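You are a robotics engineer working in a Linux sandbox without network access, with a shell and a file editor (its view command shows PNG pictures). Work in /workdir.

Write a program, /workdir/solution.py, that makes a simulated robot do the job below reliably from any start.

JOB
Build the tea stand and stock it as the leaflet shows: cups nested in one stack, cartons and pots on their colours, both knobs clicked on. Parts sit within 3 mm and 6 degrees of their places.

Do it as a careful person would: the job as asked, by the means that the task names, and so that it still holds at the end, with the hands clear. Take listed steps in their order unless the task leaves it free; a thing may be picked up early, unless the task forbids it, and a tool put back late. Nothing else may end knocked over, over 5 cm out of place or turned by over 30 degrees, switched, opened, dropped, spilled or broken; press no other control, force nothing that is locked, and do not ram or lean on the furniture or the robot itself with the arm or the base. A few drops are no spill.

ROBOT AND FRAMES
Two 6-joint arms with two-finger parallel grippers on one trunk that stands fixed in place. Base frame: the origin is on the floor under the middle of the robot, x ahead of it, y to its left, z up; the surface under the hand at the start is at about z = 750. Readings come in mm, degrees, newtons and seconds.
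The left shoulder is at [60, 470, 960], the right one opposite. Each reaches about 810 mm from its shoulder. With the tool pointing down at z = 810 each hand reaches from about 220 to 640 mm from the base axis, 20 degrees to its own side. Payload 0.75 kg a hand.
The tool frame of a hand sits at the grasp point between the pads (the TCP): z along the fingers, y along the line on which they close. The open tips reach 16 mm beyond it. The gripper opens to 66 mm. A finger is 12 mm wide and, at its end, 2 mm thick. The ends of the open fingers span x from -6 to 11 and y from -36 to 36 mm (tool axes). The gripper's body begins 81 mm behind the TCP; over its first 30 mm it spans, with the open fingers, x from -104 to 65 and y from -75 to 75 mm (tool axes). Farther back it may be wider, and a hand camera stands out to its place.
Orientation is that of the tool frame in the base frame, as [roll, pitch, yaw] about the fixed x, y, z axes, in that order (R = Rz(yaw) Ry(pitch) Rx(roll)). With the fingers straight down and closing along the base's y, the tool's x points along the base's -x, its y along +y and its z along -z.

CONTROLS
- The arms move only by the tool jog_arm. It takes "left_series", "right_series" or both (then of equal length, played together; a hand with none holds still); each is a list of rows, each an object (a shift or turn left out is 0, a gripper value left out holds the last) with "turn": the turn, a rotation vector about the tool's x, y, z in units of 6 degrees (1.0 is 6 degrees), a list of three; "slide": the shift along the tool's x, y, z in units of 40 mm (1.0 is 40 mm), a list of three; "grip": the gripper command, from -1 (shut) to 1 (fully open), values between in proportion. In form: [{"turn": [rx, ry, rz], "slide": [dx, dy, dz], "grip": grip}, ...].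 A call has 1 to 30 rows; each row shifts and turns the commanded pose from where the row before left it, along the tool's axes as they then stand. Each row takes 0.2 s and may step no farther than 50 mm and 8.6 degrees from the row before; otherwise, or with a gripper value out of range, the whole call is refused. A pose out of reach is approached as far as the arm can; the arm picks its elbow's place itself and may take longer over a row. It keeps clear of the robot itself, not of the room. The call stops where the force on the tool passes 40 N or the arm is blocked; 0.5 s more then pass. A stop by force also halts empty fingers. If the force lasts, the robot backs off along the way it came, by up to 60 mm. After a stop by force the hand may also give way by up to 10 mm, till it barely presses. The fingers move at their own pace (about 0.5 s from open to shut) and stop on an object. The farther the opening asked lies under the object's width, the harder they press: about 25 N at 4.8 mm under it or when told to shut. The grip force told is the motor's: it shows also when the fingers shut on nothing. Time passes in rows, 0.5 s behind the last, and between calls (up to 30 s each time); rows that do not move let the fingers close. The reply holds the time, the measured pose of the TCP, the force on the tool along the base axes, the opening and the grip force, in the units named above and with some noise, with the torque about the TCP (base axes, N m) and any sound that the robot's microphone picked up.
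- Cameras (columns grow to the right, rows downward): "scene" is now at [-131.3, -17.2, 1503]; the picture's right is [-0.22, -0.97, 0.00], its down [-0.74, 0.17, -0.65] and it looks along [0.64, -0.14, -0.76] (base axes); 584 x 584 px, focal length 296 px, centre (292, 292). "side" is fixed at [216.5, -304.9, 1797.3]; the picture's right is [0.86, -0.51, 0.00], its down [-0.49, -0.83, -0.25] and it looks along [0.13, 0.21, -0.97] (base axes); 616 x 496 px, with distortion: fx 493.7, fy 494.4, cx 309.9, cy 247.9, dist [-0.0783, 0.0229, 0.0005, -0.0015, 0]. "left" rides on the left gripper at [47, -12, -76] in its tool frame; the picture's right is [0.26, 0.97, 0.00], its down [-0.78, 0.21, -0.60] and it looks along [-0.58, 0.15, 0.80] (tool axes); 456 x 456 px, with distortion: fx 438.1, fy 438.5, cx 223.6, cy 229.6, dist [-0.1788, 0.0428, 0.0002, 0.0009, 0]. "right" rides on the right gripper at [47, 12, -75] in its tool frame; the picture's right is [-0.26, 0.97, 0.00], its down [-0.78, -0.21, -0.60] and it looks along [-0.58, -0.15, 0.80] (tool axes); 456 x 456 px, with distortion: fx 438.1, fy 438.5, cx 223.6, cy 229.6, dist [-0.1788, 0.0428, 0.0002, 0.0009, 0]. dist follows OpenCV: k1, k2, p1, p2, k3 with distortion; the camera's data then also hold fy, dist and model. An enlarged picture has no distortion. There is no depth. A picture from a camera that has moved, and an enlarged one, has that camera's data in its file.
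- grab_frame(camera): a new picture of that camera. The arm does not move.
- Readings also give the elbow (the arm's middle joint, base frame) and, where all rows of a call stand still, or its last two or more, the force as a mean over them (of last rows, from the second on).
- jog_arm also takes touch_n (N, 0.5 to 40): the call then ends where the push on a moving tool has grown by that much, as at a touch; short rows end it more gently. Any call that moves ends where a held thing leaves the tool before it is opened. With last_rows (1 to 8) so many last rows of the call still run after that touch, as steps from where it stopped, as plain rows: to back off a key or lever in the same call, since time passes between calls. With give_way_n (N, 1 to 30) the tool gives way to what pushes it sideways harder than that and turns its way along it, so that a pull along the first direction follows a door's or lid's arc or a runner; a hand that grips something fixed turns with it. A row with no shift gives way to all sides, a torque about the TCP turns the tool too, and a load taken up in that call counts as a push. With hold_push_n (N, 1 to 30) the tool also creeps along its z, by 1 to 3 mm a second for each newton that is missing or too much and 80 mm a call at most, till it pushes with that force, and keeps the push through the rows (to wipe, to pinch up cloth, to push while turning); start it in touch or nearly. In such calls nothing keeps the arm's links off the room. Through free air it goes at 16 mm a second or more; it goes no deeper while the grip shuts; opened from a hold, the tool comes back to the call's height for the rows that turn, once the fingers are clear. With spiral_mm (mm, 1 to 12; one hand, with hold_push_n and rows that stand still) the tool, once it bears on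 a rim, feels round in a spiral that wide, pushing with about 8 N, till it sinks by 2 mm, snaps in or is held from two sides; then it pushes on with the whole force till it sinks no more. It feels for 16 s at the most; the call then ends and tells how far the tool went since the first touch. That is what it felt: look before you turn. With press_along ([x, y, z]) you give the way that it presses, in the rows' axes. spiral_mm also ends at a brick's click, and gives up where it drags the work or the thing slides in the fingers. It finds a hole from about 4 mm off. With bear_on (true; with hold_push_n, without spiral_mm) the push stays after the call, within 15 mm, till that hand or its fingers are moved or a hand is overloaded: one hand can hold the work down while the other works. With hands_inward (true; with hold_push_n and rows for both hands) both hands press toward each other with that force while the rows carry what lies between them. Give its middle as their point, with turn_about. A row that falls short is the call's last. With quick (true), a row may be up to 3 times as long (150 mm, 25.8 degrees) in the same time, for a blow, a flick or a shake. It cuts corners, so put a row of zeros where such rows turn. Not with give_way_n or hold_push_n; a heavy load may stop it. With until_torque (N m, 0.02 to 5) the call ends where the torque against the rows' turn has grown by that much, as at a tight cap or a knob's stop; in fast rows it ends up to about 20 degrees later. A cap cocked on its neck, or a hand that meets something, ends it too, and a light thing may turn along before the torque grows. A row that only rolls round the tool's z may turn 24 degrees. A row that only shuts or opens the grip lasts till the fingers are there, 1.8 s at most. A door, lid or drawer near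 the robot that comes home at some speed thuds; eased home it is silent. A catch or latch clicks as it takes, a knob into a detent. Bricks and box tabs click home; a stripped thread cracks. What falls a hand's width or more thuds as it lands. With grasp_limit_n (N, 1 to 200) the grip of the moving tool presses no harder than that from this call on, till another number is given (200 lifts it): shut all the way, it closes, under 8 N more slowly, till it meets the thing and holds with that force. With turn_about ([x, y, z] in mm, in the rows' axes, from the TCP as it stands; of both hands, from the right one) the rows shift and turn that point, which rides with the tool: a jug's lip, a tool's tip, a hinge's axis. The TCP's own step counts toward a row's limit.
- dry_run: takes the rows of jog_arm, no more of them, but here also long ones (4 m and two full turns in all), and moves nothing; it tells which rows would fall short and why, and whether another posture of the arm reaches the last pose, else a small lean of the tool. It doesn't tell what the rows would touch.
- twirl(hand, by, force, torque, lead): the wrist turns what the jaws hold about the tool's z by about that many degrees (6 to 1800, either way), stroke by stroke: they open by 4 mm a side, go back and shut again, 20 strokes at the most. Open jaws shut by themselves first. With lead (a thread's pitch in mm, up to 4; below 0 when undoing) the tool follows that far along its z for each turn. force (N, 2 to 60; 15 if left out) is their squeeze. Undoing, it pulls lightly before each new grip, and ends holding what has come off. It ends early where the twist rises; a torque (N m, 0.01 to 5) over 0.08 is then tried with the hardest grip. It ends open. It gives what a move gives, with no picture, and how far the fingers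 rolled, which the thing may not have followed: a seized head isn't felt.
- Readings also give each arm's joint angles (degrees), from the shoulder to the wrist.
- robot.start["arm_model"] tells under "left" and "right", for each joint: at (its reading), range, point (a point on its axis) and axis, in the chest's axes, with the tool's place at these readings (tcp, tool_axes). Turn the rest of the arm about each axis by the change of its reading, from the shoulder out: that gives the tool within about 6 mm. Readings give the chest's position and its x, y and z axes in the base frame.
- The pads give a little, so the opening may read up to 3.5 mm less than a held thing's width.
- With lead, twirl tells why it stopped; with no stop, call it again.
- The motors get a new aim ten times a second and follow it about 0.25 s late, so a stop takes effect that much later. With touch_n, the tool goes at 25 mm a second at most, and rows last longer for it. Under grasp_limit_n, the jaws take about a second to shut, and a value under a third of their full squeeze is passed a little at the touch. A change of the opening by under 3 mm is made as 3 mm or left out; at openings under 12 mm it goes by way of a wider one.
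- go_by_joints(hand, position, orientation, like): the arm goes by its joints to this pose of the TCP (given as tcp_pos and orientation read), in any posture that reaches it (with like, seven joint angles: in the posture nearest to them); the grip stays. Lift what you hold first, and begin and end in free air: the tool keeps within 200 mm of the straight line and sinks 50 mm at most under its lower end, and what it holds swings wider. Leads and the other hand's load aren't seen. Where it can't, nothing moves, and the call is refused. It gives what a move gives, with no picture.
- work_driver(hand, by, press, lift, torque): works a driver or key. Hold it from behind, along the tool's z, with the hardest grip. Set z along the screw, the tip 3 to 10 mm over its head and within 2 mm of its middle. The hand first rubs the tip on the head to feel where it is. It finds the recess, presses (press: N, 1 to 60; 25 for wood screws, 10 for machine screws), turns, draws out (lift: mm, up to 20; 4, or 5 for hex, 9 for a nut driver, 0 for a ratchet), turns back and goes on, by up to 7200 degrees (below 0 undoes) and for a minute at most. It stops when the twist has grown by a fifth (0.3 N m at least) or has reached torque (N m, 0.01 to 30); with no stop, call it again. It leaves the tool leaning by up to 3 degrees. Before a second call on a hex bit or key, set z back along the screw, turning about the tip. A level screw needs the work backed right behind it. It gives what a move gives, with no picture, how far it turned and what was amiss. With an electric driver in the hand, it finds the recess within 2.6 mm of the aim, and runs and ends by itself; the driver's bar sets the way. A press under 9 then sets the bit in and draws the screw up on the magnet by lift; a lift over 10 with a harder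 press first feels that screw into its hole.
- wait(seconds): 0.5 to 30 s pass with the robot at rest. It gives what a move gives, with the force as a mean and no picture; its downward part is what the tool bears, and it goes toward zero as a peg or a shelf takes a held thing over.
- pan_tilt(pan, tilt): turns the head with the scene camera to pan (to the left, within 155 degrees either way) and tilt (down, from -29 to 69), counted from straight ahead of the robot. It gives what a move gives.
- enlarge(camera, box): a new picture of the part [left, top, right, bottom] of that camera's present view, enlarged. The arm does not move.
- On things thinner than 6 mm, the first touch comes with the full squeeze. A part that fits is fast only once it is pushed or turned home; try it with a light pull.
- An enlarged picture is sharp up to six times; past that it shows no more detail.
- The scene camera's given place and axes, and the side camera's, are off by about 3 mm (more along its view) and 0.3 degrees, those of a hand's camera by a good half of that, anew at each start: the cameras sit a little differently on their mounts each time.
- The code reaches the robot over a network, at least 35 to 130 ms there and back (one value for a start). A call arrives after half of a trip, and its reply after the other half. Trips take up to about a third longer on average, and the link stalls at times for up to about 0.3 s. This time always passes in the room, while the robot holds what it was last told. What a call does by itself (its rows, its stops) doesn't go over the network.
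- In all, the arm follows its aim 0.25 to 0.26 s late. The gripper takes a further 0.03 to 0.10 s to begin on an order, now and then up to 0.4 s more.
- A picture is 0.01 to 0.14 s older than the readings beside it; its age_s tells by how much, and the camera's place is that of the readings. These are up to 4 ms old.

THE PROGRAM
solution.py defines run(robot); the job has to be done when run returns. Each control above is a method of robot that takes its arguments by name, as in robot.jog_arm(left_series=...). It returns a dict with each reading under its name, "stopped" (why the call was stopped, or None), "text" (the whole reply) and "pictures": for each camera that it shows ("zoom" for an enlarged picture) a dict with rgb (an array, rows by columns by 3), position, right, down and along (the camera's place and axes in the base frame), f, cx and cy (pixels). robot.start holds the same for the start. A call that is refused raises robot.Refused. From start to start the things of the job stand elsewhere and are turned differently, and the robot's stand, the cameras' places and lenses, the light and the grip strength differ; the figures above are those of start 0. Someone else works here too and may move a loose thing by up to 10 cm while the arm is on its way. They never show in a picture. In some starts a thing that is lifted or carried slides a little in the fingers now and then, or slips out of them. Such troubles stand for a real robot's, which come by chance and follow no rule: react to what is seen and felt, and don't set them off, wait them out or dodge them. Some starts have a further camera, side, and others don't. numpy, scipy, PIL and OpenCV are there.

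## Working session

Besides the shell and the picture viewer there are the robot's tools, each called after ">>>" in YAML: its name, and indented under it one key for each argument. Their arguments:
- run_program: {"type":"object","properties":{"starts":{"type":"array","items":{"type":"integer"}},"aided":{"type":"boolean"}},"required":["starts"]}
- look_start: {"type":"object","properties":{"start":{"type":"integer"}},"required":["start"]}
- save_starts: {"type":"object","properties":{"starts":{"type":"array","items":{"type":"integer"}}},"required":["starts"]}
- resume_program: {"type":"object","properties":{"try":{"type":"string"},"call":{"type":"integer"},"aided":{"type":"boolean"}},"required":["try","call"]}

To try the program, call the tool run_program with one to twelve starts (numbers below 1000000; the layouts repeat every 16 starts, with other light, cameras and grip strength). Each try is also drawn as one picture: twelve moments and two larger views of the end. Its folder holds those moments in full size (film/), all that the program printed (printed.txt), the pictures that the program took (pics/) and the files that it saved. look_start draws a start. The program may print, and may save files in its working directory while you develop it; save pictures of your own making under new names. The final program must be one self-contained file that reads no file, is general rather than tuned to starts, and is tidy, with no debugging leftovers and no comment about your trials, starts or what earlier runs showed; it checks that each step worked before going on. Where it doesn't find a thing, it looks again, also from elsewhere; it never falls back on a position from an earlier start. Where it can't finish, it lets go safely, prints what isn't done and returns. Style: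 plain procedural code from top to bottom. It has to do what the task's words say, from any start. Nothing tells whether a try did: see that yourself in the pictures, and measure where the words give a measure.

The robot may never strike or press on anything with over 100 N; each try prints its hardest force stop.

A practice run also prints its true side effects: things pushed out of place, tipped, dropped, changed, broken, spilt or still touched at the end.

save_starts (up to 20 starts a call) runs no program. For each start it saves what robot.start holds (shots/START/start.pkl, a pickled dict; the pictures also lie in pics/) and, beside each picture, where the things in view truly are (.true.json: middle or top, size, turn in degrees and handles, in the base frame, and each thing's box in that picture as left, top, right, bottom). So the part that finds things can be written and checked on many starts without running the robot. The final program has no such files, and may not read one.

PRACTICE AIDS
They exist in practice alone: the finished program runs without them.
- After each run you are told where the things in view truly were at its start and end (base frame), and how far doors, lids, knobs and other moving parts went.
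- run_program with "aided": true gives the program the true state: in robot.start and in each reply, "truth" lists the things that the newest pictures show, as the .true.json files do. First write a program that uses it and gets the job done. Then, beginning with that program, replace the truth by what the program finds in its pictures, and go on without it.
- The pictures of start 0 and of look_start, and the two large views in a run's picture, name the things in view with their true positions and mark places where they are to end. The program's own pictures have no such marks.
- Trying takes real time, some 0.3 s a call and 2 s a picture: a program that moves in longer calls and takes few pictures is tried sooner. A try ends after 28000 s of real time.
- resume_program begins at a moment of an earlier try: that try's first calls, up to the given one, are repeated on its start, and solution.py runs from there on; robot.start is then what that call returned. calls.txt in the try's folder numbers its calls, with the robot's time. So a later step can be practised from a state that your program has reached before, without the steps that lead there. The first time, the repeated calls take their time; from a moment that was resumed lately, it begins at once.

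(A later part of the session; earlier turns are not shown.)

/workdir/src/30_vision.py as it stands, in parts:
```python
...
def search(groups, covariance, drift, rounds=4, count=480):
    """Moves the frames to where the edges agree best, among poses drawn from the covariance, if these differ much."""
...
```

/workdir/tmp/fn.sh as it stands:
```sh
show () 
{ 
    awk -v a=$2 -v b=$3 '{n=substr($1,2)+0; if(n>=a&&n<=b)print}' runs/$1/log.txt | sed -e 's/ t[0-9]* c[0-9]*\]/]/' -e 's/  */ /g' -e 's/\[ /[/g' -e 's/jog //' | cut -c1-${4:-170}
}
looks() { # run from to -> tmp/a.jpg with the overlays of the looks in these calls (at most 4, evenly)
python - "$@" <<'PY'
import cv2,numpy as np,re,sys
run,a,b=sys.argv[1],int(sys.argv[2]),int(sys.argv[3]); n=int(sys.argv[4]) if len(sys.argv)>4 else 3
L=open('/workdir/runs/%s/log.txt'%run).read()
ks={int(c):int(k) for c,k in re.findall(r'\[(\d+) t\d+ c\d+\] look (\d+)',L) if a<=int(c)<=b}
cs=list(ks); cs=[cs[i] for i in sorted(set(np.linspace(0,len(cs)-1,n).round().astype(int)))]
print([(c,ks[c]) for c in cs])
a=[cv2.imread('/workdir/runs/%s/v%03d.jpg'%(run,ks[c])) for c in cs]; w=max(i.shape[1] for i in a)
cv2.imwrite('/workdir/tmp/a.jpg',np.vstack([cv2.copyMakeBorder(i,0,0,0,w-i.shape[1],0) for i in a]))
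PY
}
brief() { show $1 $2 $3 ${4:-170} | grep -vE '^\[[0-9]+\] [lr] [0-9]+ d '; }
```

View /workdir/tmp/a.jpg

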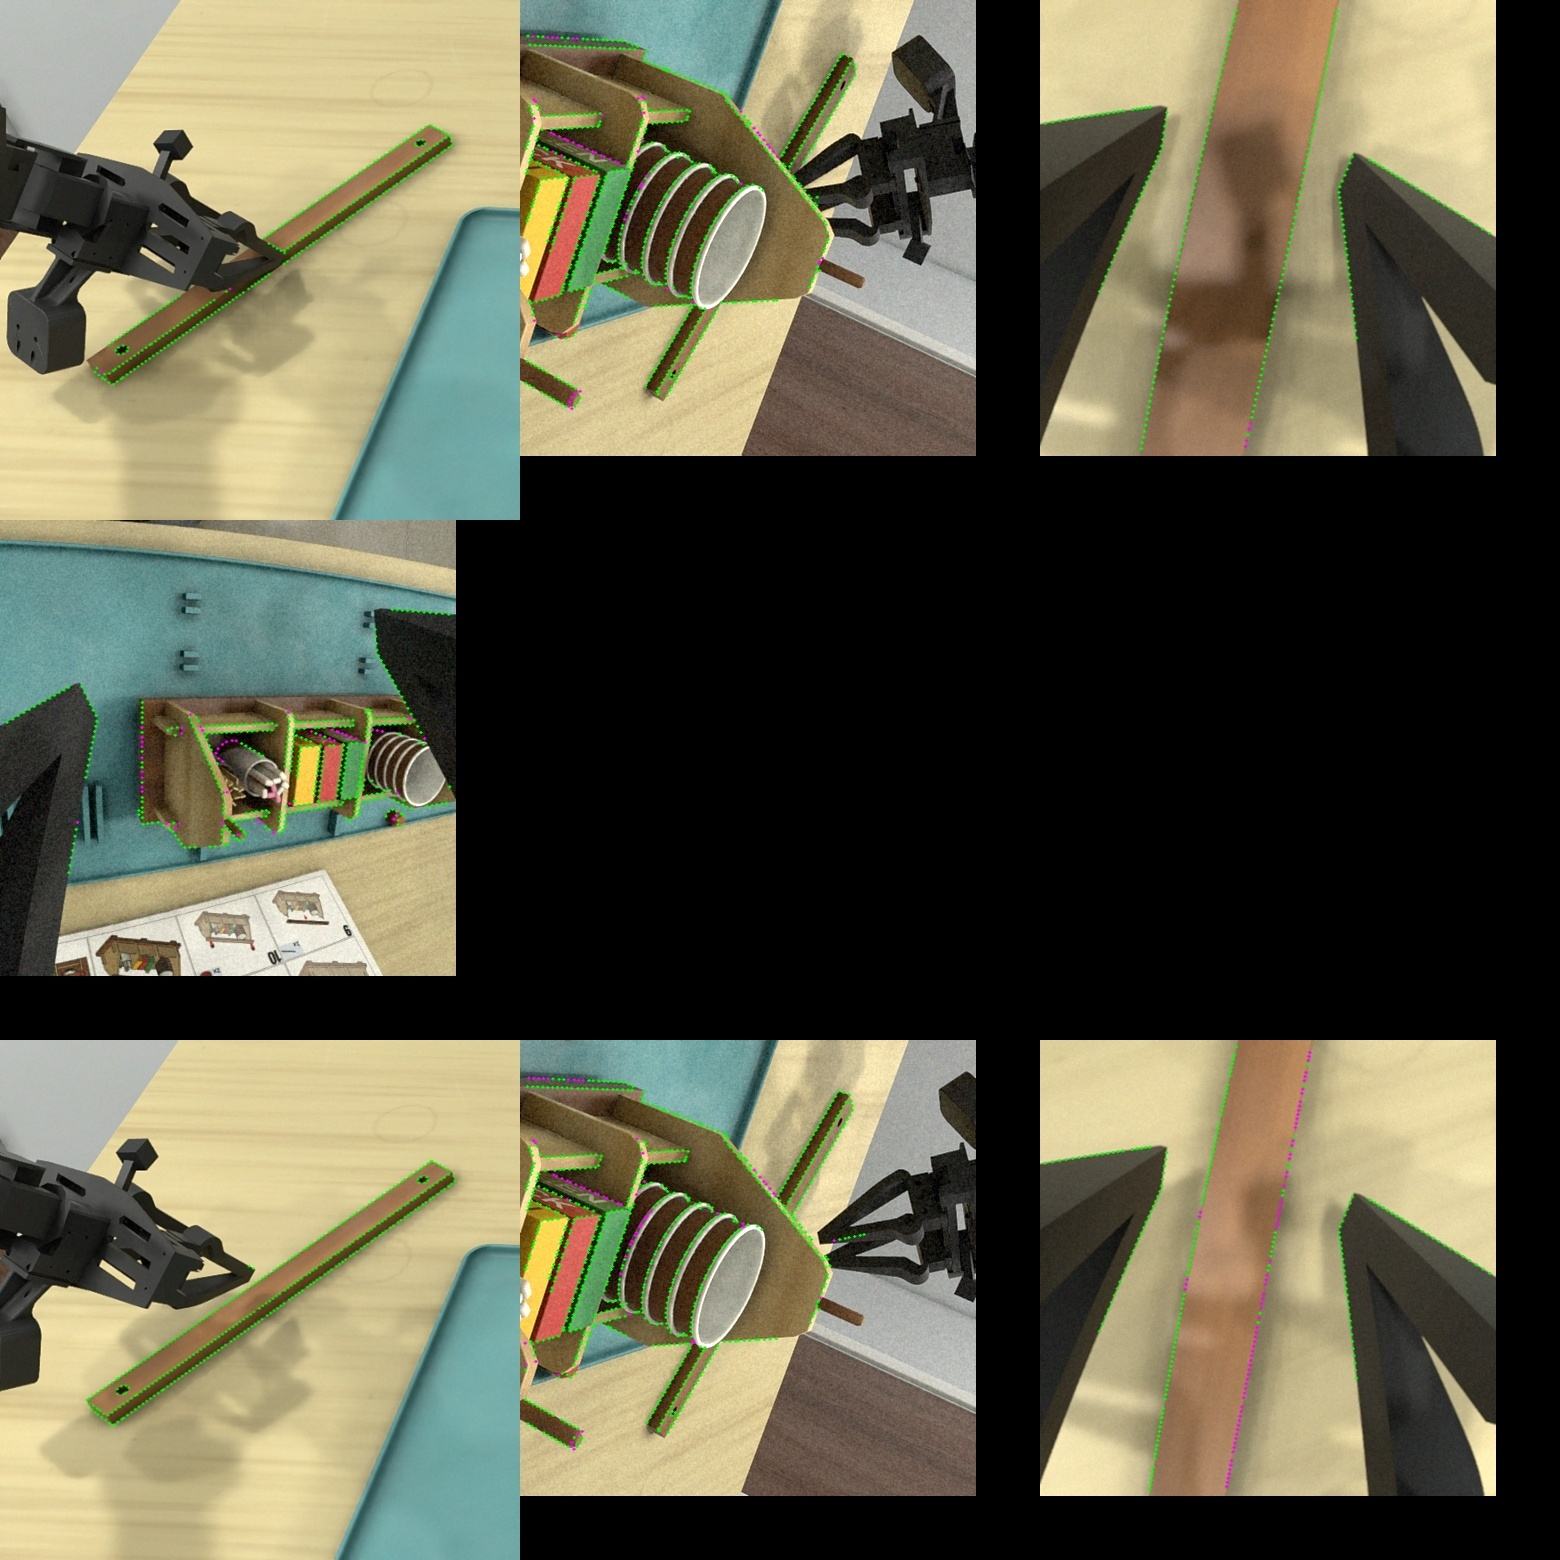

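```bash
cd /workdir; cat > tmp/over.py <<'E'
import re,glob,sys,numpy as np,collections
S=collections.defaultdict(list)
for pre in sys.argv[1:]:
 for f in glob.glob('runs/%s*/log.txt'%pre):
  for l in open(f):
    m=re.search(r'lower (-?[\d.]+) True \[(.*)\]',l)
    if m:
        h=float(m.group(1)); v=np.array(m.group(2).split(),float)
        k={50.5:'gate+2.5',10.5:'gate+2.5',24.5:'gate+2.5',14.5:'gate+2.5',26.0:'gate2+2.5',57.0:'gate+9',17.0:'gate+9',31.0:'gate+9',21.0:'gate+9/-2.5',32.5:'gate2+9',45.5:'gate-2.5',5.5:'gate-2.5'}.get(h,'other')
        S[k].append((v[2]-h,np.hypot(v[0],v[1])))
for k,v in S.items():
    v=np.array(v); print('%-12s'%k,len(v),'z pct',np.percentile(v[:,0],[0,2,10,50,90]).round(1),'lat',np.percentile(v[:,1],[50,90,98,100]).round(1))
E
python tmp/over.py 036; . tmp/fn.sh; show 036_start20 395 445 150
```

```text
gate+9       102 z pct [-10.4  -5.8  -2.8  -0.6   0.4] lat [1.  2.5 4.4 6.1]
gate+2.5     146 z pct [-15.2  -7.1  -4.   -1.8   0.1] lat [0.5 0.9 1.5 1.9]
gate-2.5     103 z pct [-10.1  -4.9  -2.   -0.2   0.5] lat [0.7 1.5 1.9 4.2]
other        204 z pct [-13.4  -5.4  -3.3  -0.7   0.5] lat [0.8 1.5 2.5 4.4]
gate2+9      34 z pct [-8.1 -8.  -3.1 -0.7  0.1] lat [0.6 2.  2.7 3.5]
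gate2+2.5    53 z pct [-5.4 -4.7 -2.7 -0.7  0.3] lat [0.6 1.2 1.4 1.5]
gate+9/-2.5  52 z pct [-5.9 -4.6 -1.8 -0.3  0.5] lat [0.7 2.2 2.4 4.1]
[395] l 1 d [0.5 -0.8 0. ] mv [0.4 -0.8 0.3] off [-0.7 1.4 2.6] w 4.8 F [0 2 3] [0.2 0.02 24.95 1.1 -3.21 0.07]
[395] lower 26.0 True [0.2 0.02 24.95 1.1 -3.21 0.07]
[396] l 1 d [0.1 -0.1 -1.8] mv [0.5 -0.1 -0. ] off [-0.3 1.5 4.3] w 4.8 F [0 2 4] [0.82 -0.09 24.95 1.09 -3.31 -0.03]
[397] l 1 d [-0.1 0. -1.8] mv [0.6 -0.1 -0.7] off [0.3 1.4 5.4] w 5.2 F [-4 4 6] [1.53 -0.26 24.25 1. -3.4 0.04]
[398] l 1 d [-0.3 -0. -1.5] mv [0.3 -0.1 -0.3] off [1. 1.3 6.6] w 5.2 F [0 1 5] [1.95 -0.42 23.95 0.92 -3.5 0.1 ]
[398] lower 21.0 False [1.95 -0.42 23.95 0.92 -3.5 0.1 ]
[399] l 1 d [-0.8 0. 0.1] mv [-0.2 0.1 -1.9] off [1.6 1.4 4.6] w 5.2 F [3 -2 3] [1.76 -0.36 22.06 0.84 -3.5 0.17]
[400] l 1 d [-0.8 -0. -1.3] mv [-0.8 0.1 -1. ] off [1.6 1.6 4.9] w 5.2 F [0 0 3] [0.52 -0.38 21. 0.68 -3.09 0.07]
[400] RUB True [0.52 -0.38 21. 0.68 -3.09 0.07]
[401] l 1 d [-0.2 -0.1 -10. ] mv [0.5 -0.5 -9.5] off [2.3 1.2 5.2] w 5.2 F [1 0 4] [0.77 -0.58 11.47 0.95 -2.81 -0.18]
[402] l 1 d [-0.1 -0. -5.6] mv [0.3 0.1 -3.9] off [2.6 1.2 6.9] w 5.2 F [2 -1 5] [1.24 -0.58 7.59 0.85 -3.02 -0.28]
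[403] l 1 d [-0.2 0. -3.9] mv [-0.1 -0. -3.3] off [2.6 1.1 7.5] w 5.2 F [0 -2 6] [1.19 -0.68 4.31 0.77 -3.13 -0.2 ]
[404] l 1 d [-0.1 0. -2.5] mv [0.1 -0.2 -0.4] off [2.8 0.8 9.6] w 5.2 F [4 -6 9] [1.53 -0.84 3.91 0.77 -3.33 -0.18]
[405] l 1 d [-0.4 0.2 -2.5] mv [0. 0.2 -0.3] off [3.1 0.7 11.9] w 5.2 F [5 -6 11] [1.78 -0.8 3.61 0.67 -3.54 -0.31]
[405] lower -1.0 False [1.78 -0.8 3.61 0.67 -3.54 -0.31]
[405] ENTER (0.7, -0.4) [1.78 -0.8 3.61 0.67 -3.54 -0.31]
[406] l 1 d [0.2 -0. 8.4] mv [-0.7 0.2 0. ] off [2.2 1. 3.5] w 5.2 F [-2 1 0] [0.84 -0.51 3.62 0.77 -3.33 -0.17]
[409] look 52 s0.80 r0.68 l0.78 corr 0.9 slip [0.6 -0.2 0.5 -0.1 0.3 -0.1] 0.67[0, 57, 29] at [0.97 -0.11 3.5 0.67 -2.85 -0.26] POOR [('near wall', (0
[410] l 1 d [2.6 -1.2 85.3] mv [-3.6 0.9 63.2] off [-3.3 4.2 -18.7] w 4.8 F [-1 0 -5] [-3.63 1.62 66.66 1.52 -1.62 0.01]
[411] l 1 d [0.2 0.1 8.1] mv [1. -1.5 10.2] off [-2.6 2.9 -16.6] w 4.8 F [-2 3 -5] [-2.43 -0.17 76.83 1.22 -1.79 -0.2 ]
[414] look 53 s0.80 r0.85 l0.00 corr 0.4 slip [2.1 0.3 0.6 0.2 -2.2 0.2] 0.90[0, 116, 0] at [1.98 -0.87 77.75 1.44 -4.14 -0.38] base [-1.2 -2.2 0. -0.
[415] l 1 d [2.7 3.2 -0.6] mv [0.6 -1.7 15.2] off [-4.4 -1.2 -1.2] w 4.8 F [-15 15 -3] [-0.39 -5.32 92.72 -1.4 -1.04 -0.34]
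[416] l 1 d [1.7 4.3 -0.2] mv [0.7 3.5 -0.4] off [-5.2 -1.7 -1.6] w 4.8 F [-14 16 -3] [-0.75 -0.58 92.23 -0.1 0.12 0.03]
[417] l 1 d [-0.4 0.2 -17.9] mv [1.3 -1.1 -13.3] off [-3.6 -3.2 3. ] w 4.8 F [3 -4 3] [0.74 -1.82 78.95 -0.2 -0.09 -0.3 ]
[418] l 1 d [-0.9 0.7 -9.9] mv [-0.3 0.3 -9.1] off [-3. -3.6 3.7] w 4.8 F [-2 2 2] [0.06 -1.1 69.82 0.18 0.29 -0.41]
[419] l 1 d [-0.3 0.2 -5.8] mv [0.3 -0.3 -5.2] off [-2.6 -4.2 4.3] w 4.8 F [3 -3 4] [0.4 -1.51 64.63 0.09 0.18 -0.31]
[420] l 1 d [-0.7 0.7 -3.5] mv [-0.6 0.9 -4.6] off [-2.4 -4.2 3.2] w 4.8 F [3 -5 3] [-0.28 -0.54 60.05 0.2 0.27 -0.13]
[421] l 1 d [-0.2 -0.1 -3. ] mv [-0.3 0.6 -3.9] off [-2.6 -3.5 2.3] w 4.8 F [4 -5 3] [-0.66 0.2 56.18 0.3 0.36 -0.17]
[421] lower 57.0 True [-0.66 0.2 56.18 0.3 0.36 -0.17]
[424] look 54 s0.82 r0.86 l0.52 corr 0.4 slip [-0.6 0.3 -0.7 0.1 0.1 -0. ] 0.73[2, 106, 27] at [-1.13 0.47 55.02 0.3 0.31 -0.24] POOR [('near wall', (
[425] l 1 d [0.2 -0.5 -2.2] mv [0.1 0.1 -1.3] off [-2.7 -2.9 3.1] w 4.8 F [3 -3 2] [-1.02 0.5 53.73 0.21 0.32 -0.16]
[426] l 1 d [0.2 -0.5 -1.5] mv [0.3 -0.3 -0.4] off [-2.5 -2.6 4.2] w 4.8 F [3 -3 3] [-0.61 0.11 53.32 0.12 0.22 -0.19]
[427] l 1 d [-0.1 -0.2 -1.5] mv [-0.3 0.6 -1.9] off [-2.7 -1.8 3.8] w 4.8 F [0 1 4] [-1.03 0.67 51.45 0.06 0.33 0.38]
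[428] l 1 d [0.2 -0.8 -1.3] mv [0.2 -0.6 -3.1] off [-2.7 -1.7 2. ] w 4.8 F [4 -4 2] [-0.69 0.01 48.36 -0.04 0.23 0.17]
[428] lower 50.5 True [-0.69 0.01 48.36 -0.04 0.23 0.17]
[429] l 1 d [-0.1 -0.2 -1.9] mv [0.4 -0.2 -0.4] off [-2.3 -1.7 3.6] w 4.8 F [4 -4 3] [-0.18 -0.27 47.96 -0.14 0.13 0.13]
[430] l 1 d [-0.4 -0. -1.5] mv [-0.4 -0. -2.2] off [-2.3 -1.6 2.9] w 4.8 F [-4 4 2] [-0.78 -0.18 45.8 -0.04 0.33 0.08]
[430] lower 45.5 True [-0.78 -0.18 45.8 -0.04 0.33 0.08]
[431] l 1 d [-0.1 -0.1 -6. ] mv [0.3 -0.8 -3.8] off [-2. -2.4 5.1] w 4.8 F [2 -2 4] [-0.45 -1.19 42.01 -0.3 0.24 0.29]
[432] l 1 d [-0.1 0.3 -4.3] mv [0.3 -0.3 -4. ] off [-1.6 -2.9 5.4] w 4.8 F [2 -2 4] [-0.24 -1.56 38.05 -0.39 0.34 0.17]
[433] l 1 d [-0.2 0.5 -3. ] mv [-0.9 0.7 -4.8] off [-2.2 -2.8 3.6] w 4.8 F [3 -4 4] [-1.21 -0.79 33.29 -0.28 0.43 0.24]
[434] l 1 d [0.2 -0. -1.3] mv [0. 0.1 -1.2] off [-2.4 -2.7 3.7] w 4.8 F [2 -3 4] [-1.21 -0.67 32.1 -0.27 0.43 0.35]
[434] lower 32.5 True [-1.21 -0.67 32.1 -0.27 0.43 0.35]
[437] look 55 s0.84 r0.84 l0.69 corr 0.2 slip [0.1 -0. -0.1 0. -0.2 0.3] 0.66[3, 81, 25] at [-0.79 -0.78 32.12 -0.22 0.29 0.67] POOR [('near wall', (0
[438] l 1 d [-0. -0.1 -2.8] mv [0.9 0.9 -2. ] off [-1.5 -1.8 4.5] w 4.8 F [3 -3 3] [0.35 0.32 30.1 0.04 0.08 0.51]
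[439] l 1 d [-0.5 -0.4 -1.9] mv [-0.6 -0.4 -3.2] off [-1.5 -1.8 3.1] w 4.8 F [3 -4 3] [-0.34 -0.23 26.94 -0.14 0.18 0.35]
[440] l 1 d [0.1 0. -1.3] mv [-0. 0.1 -0.4] off [-1.6 -1.8 4. ] w 4.8 F [0 -1 2] [-0.45 -0.14 26.55 -0.14 0.28 0.35]
[440] lower 26.0 True [-0.45 -0.14 26.55 -0.14 0.28 0.35]
[441] l 1 d [-0. -0. -2.5] mv [-0.3 0. -3.5] off [-1.9 -1.7 3. ] w 4.8 F [-6 6 2] [-0.84 -0.01 23.08 -0.04 0.37 0.31]
[442] l 1 d [-0. -0. -1.5] mv [-0. 0.1 -0.5] off [-1.9 -1.6 4.1] w 4.8 F [-8 8 2] [-0.84 0.18 22.59 0.06 0.37 0.35]
[443] l 1 d [0. -0.2 -1.5] mv [0.3 0.3 -0.7] off [-1.6 -1.1 4.9] w 4.8 F [-7 6 3] [-0.54 0.49 21.89 0.05 0.37 0.35]
[444] l 1 d [-0.1 -0.3 -1.3] mv [0.2 -0.1 -0.4] off [-1.3 -0.9 5.8] w 4.8 F [-4 5 4] [-0.34 0.38 21.49 0.05 0.37 0.35]
[444] lower 21.0 True [-0.34 0.38 21.49 0.05 0.37 0.35]
[445] l 1 d [-0.2 -0.1 -10.2] mv [0.3 -0.1 -10.5] off [-0.9 -1. 5.3] w 4.8 F [2 -2 3] [-0.07 0.22 10.95 -0.03 0.36 0.18]
```

```bash
cd /workdir; . tmp/fn.sh; grep -E "PLAN divider" runs/036_start20/log.txt | cut -c1-140; brief 036_start20 300 396 175; show 036_start20 322 345 150
```

```text
[207 t272 c86] PLAN divider first divider right cost 3.6 at [-32.   0.  57.] w6 along [ 0.5  -0.   -0.87] RELAY [-110.  -145.7    0. ]
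[270 t340 c100] PLAN divider first divider left cost 0.3 at [ 0.  0. 50.] w6 along [ 0.01 -0.5  -0.87]
[614 t688 c208] PLAN divider first divider left cost 0.2 at [ 0.  0. 50.] w6 along [ 0.01 -0.38 -0.92]
[300] look 42 s0.92 r0.91 l0.81 corr 0.3 slip [0.6 0.7 -0.2 0.7 -0. 0. ] 0.84[90, 50, 39] at 
[300] PICK first divider True 5.2
[306] look 43 s0.91 r0.91 l0.74 corr 0.5 slip [0. 0. -0.1 -0. 0.2 -0. ] 0.72[0, 104, 23] at [3. 0.9 80.96 -0.01 0.54 0.13] 
[322] lower 50.5 True [-0.53 0.39 42.57 0.54 0.09 -0.14]
[322] lower 45.5 True [-0.53 0.39 42.57 0.54 0.09 -0.14]
[326] lower 32.5 True [0.14 1.62 29.66 0.8 -0.17 -0.19]
[329] look 44 s0.90 r0.90 l0.80 corr 0.2 slip [0.1 0.1 0.2 0.1 -0. 0.1] 0.59[0, 67, 24] at [0.15 1.93 29.9 0.87 -0.3 -0.01] 
[333] lower 26.0 True [0.22 -0.43 26.32 0.45 -0.38 0.06]
[337] lower 21.0 True [0.59 -0.33 21.45 0.46 -0.49 0.09]
[338] lower -1.0 False [1.73 -0.7 20.23 0.52 -1.21 0.19]
[338] ENTER (0, 0) [1.73 -0.7 20.23 0.52 -1.21 0.19]
[342] look 45 s0.65 r0.71 l0.65 corr 0.2 slip [-0.4 0.6 0.1 0.3 0.4 -0.2] 0.54[0, 56, 18] at [-1.88 1.16 16.13 0.95 0.01 0.12] POOR [('near wall', (0.18), 184), ('far wall', (
[347] look 46 s0.64 r0.70 l0.56 corr 0.1 slip [0.1 -0.1 0. -0.2 -0.1 0.1] 0.60[1, 70, 21] at [-3.55 1.91 30.47 1.74 1.06 -0.52] base [-1.2 -1.2 -0. -0. 0. 0.3] POOR [('near wa
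[351] lower 26.0 True [0.73 -0.06 26.03 0.84 0.02 -0.24]
[356] lower 21.0 True [-0.66 1.77 15.08 0.91 1.02 0.06]
[359] lower -1.0 False [1.04 -0.23 6.31 0.72 0.51 -0.27]
[359] ENTER (0, 0) [1.04 -0.23 6.31 0.72 0.51 -0.27]
[363] look 47 s0.57 r0.65 l0.75 corr 0.2 slip [-0. -0.1 -0.3 -0.2 -0.3 -0.1] 0.55[0, 46, 26] at [0.76 0.14 5.88 0.62 0.14 -0.41] POOR [('near wall', (0.06), 176), ('far wall',
[368] look 48 s0.83 r0.82 l0.71 corr 0.5 slip [1.6 -0.1 0.6 -0.1 -1.7 0.5] 0.56[3, 69, 21] at [0.25 -0.22 34.28 1.12 -0.25 0.04] base [-0.7 -1.2 0. -0. -0. 0.1] POOR [('near w
[374] lower 26.0 True [0. 0.04 24.1 0.92 -0.66 -0.35]
[376] lower 21.0 True [-0.78 0.38 21.52 0.93 -0.57 -0.53]
[380] lower -1.0 False [1.07 -0.19 5.07 0.91 -1.31 -0.59]
[380] ENTER (0, 0.7) [1.07 -0.19 5.07 0.91 -1.31 -0.59]
[384] look 49 s0.83 r0.78 l0.78 corr 0.8 slip [-0.4 -0.2 0.9 0.4 1. 0.6] 0.59[0, 39, 34] at [-1.08 0.26 4.97 1.47 0.11 0.21] POOR [('near wall', (0.08), 173)]
[389] look 50 s0.85 r0.78 l0.83 corr 0.2 slip [0.5 -0.1 -0. 0.1 -0.6 0.1] 0.42[0, 38, 27] at [-2.31 0.76 33.68 2.2 0.69 0.84] base [-1.2 -1.1 -0. -0.1 0. -0.1] POOR [('near wa
[389] look 51 s0.85 r0.82 l0.77 corr 0.1 slip [0.3 0.5 -0.3 0.3 -0.1 0.3] 0.61[5, 75, 21] at [0.05 0.97 32.59 2.02 -3.06 -0.42] base [-1.2 -1.1 -0. -0.1 0. -0.1] POOR [('near 
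[395] lower 26.0 True [0.2 0.02 24.95 1.1 -3.21 0.07]
[322] l 1 d [0.6 -1.3 0. ] mv [0. -0.9 0. ] off [-0.8 2.1 -3.5] w 4.8 F [-4 4 1] [-0.53 0.39 42.57 0.54 0.09 -0.14]
[322] lower 50.5 True [-0.53 0.39 42.57 0.54 0.09 -0.14]
[322] lower 45.5 True [-0.53 0.39 42.57 0.54 0.09 -0.14]
[323] l 1 d [-1.3 1.2 -12.2] mv [0.5 -1.2 -3.8] off [0.9 -0.4 4.9] w 4.8 F [2 -1 4] [0.37 -1.44 38.79 -0.13 -0.29 0.1 ]
[324] l 1 d [-0.2 0.8 -3. ] mv [-0.9 0.5 -2.2] off [0.2 -0.7 5.7] w 4.8 F [2 -2 4] [-0.61 -0.82 36.61 -0.04 -0.2 -0.03]
[325] l 1 d [0.3 0.1 -3. ] mv [0.2 -0.8 -3.3] off [0.1 -1.6 5.4] w 4.8 F [1 -2 3] [-0.36 -1.58 33.34 -0.05 -0.21 -0.21]
[326] l 1 d [0.1 0.8 -1.3] mv [0.6 2.3 -3.7] off [0.6 -0.1 3. ] w 4.8 F [-2 4 2] [0.14 1.62 29.66 0.8 -0.17 -0.19]
[326] lower 32.5 True [0.14 1.62 29.66 0.8 -0.17 -0.19]
[329] look 44 s0.90 r0.90 l0.80 corr 0.2 slip [0.1 0.1 0.2 0.1 -0. 0.1] 0.59[0, 67, 24] at [0.15 1.93 29.9 0.87 -0.3 -0.01] 
[330] l 1 d [-0.1 -0.9 -1.8] mv [-1. -1.2 -1.9] off [-0.3 -0.4 2.8] w 4.8 F [1 -1 2] [-1.05 0.48 28.03 0.63 -0.08 0.03]
[331] l 1 d [0.5 -0.1 -1.5] mv [0.4 -0.1 -0. ] off [-0.3 -0.4 4.3] w 4.8 F [-1 1 2] [-0.53 0.38 28.02 0.62 -0.18 -0.06]
[332] l 1 d [0. -0.1 -1.5] mv [0.2 -0.3 -0.3] off [-0.1 -0.7 5.5] w 4.8 F [2 -2 3] [-0.21 -0.06 27.72 0.45 -0.27 0.05]
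[333] l 1 d [-0.1 0. -1.5] mv [0.3 -0.4 -1.4] off [0.2 -1.1 5.7] w 4.8 F [2 -2 3] [0.22 -0.43 26.32 0.45 -0.38 0.06]
[333] lower 26.0 True [0.22 -0.43 26.32 0.45 -0.38 0.06]
[334] l 1 d [-0.1 0. -2.4] mv [-0.1 0.4 -2.3] off [0.2 -0.7 5.8] w 4.8 F [2 -2 4] [0.14 0.02 24.04 0.46 -0.38 0.17]
[335] l 1 d [-0. -0. -1.5] mv [-0.2 0. -1.7] off [0. -0.7 5.6] w 4.8 F [1 -1 4] [-0.15 0.03 22.36 0.47 -0.29 0.08]
[336] l 1 d [-0. -0. -1.4] mv [0.3 -0.2 -0.4] off [0.3 -0.8 6.5] w 4.8 F [2 -2 4] [0.27 -0.15 21.95 0.46 -0.39 0.08]
[337] l 1 d [-0. -0. -1.3] mv [0.2 -0.2 -0.5] off [0.6 -1. 7.3] w 4.8 F [0 1 5] [0.59 -0.33 21.45 0.46 -0.49 0.09]
[337] lower 21.0 True [0.59 -0.33 21.45 0.46 -0.49 0.09]
[338] l 1 d [-0.2 -0.1 -10.2] mv [0.4 -0.4 -1.3] off [1.1 -1.6 16.3] w 5.2 F [0 -3 14] [1.73 -0.7 20.23 0.52 -1.21 0.19]
[338] lower -1.0 False [1.73 -0.7 20.23 0.52 -1.21 0.19]
[338] ENTER (0, 0) [1.73 -0.7 20.23 0.52 -1.21 0.19]
[339] l 1 d [0.4 -0.1 12.9] mv [-2.2 1. -4. ] off [-1.4 -0.4 -0.7] w 4.8 F [-1 1 1] [-1.38 0.44 16.21 0.66 -0.31 0.22]
[342] look 45 s0.65 r0.71 l0.65 corr 0.2 slip [-0.4 0.6 0.1 0.3 0.4 -0.2] 0.54[0, 56, 18] at [-1.88 1.16 16.13 0.95 0.01 0.12] POOR [('near wall', (0.
[343] l 1 d [1.7 -1.2 25. ] mv [-1.6 1.6 6.1] off [-4.4 2.7 -19.7] w 4.8 F [0 0 -6] [-4.42 3.73 22.2 1.92 0.99 0.07]
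[344] l 1 d [0. 0.4 10.7] mv [-0.6 -0.6 8.2] off [-5. 1.9 -22.2] w 4.8 F [-1 -1 -7] [-5.19 3.23 30.39 1.99 1.21 -0.35]
```

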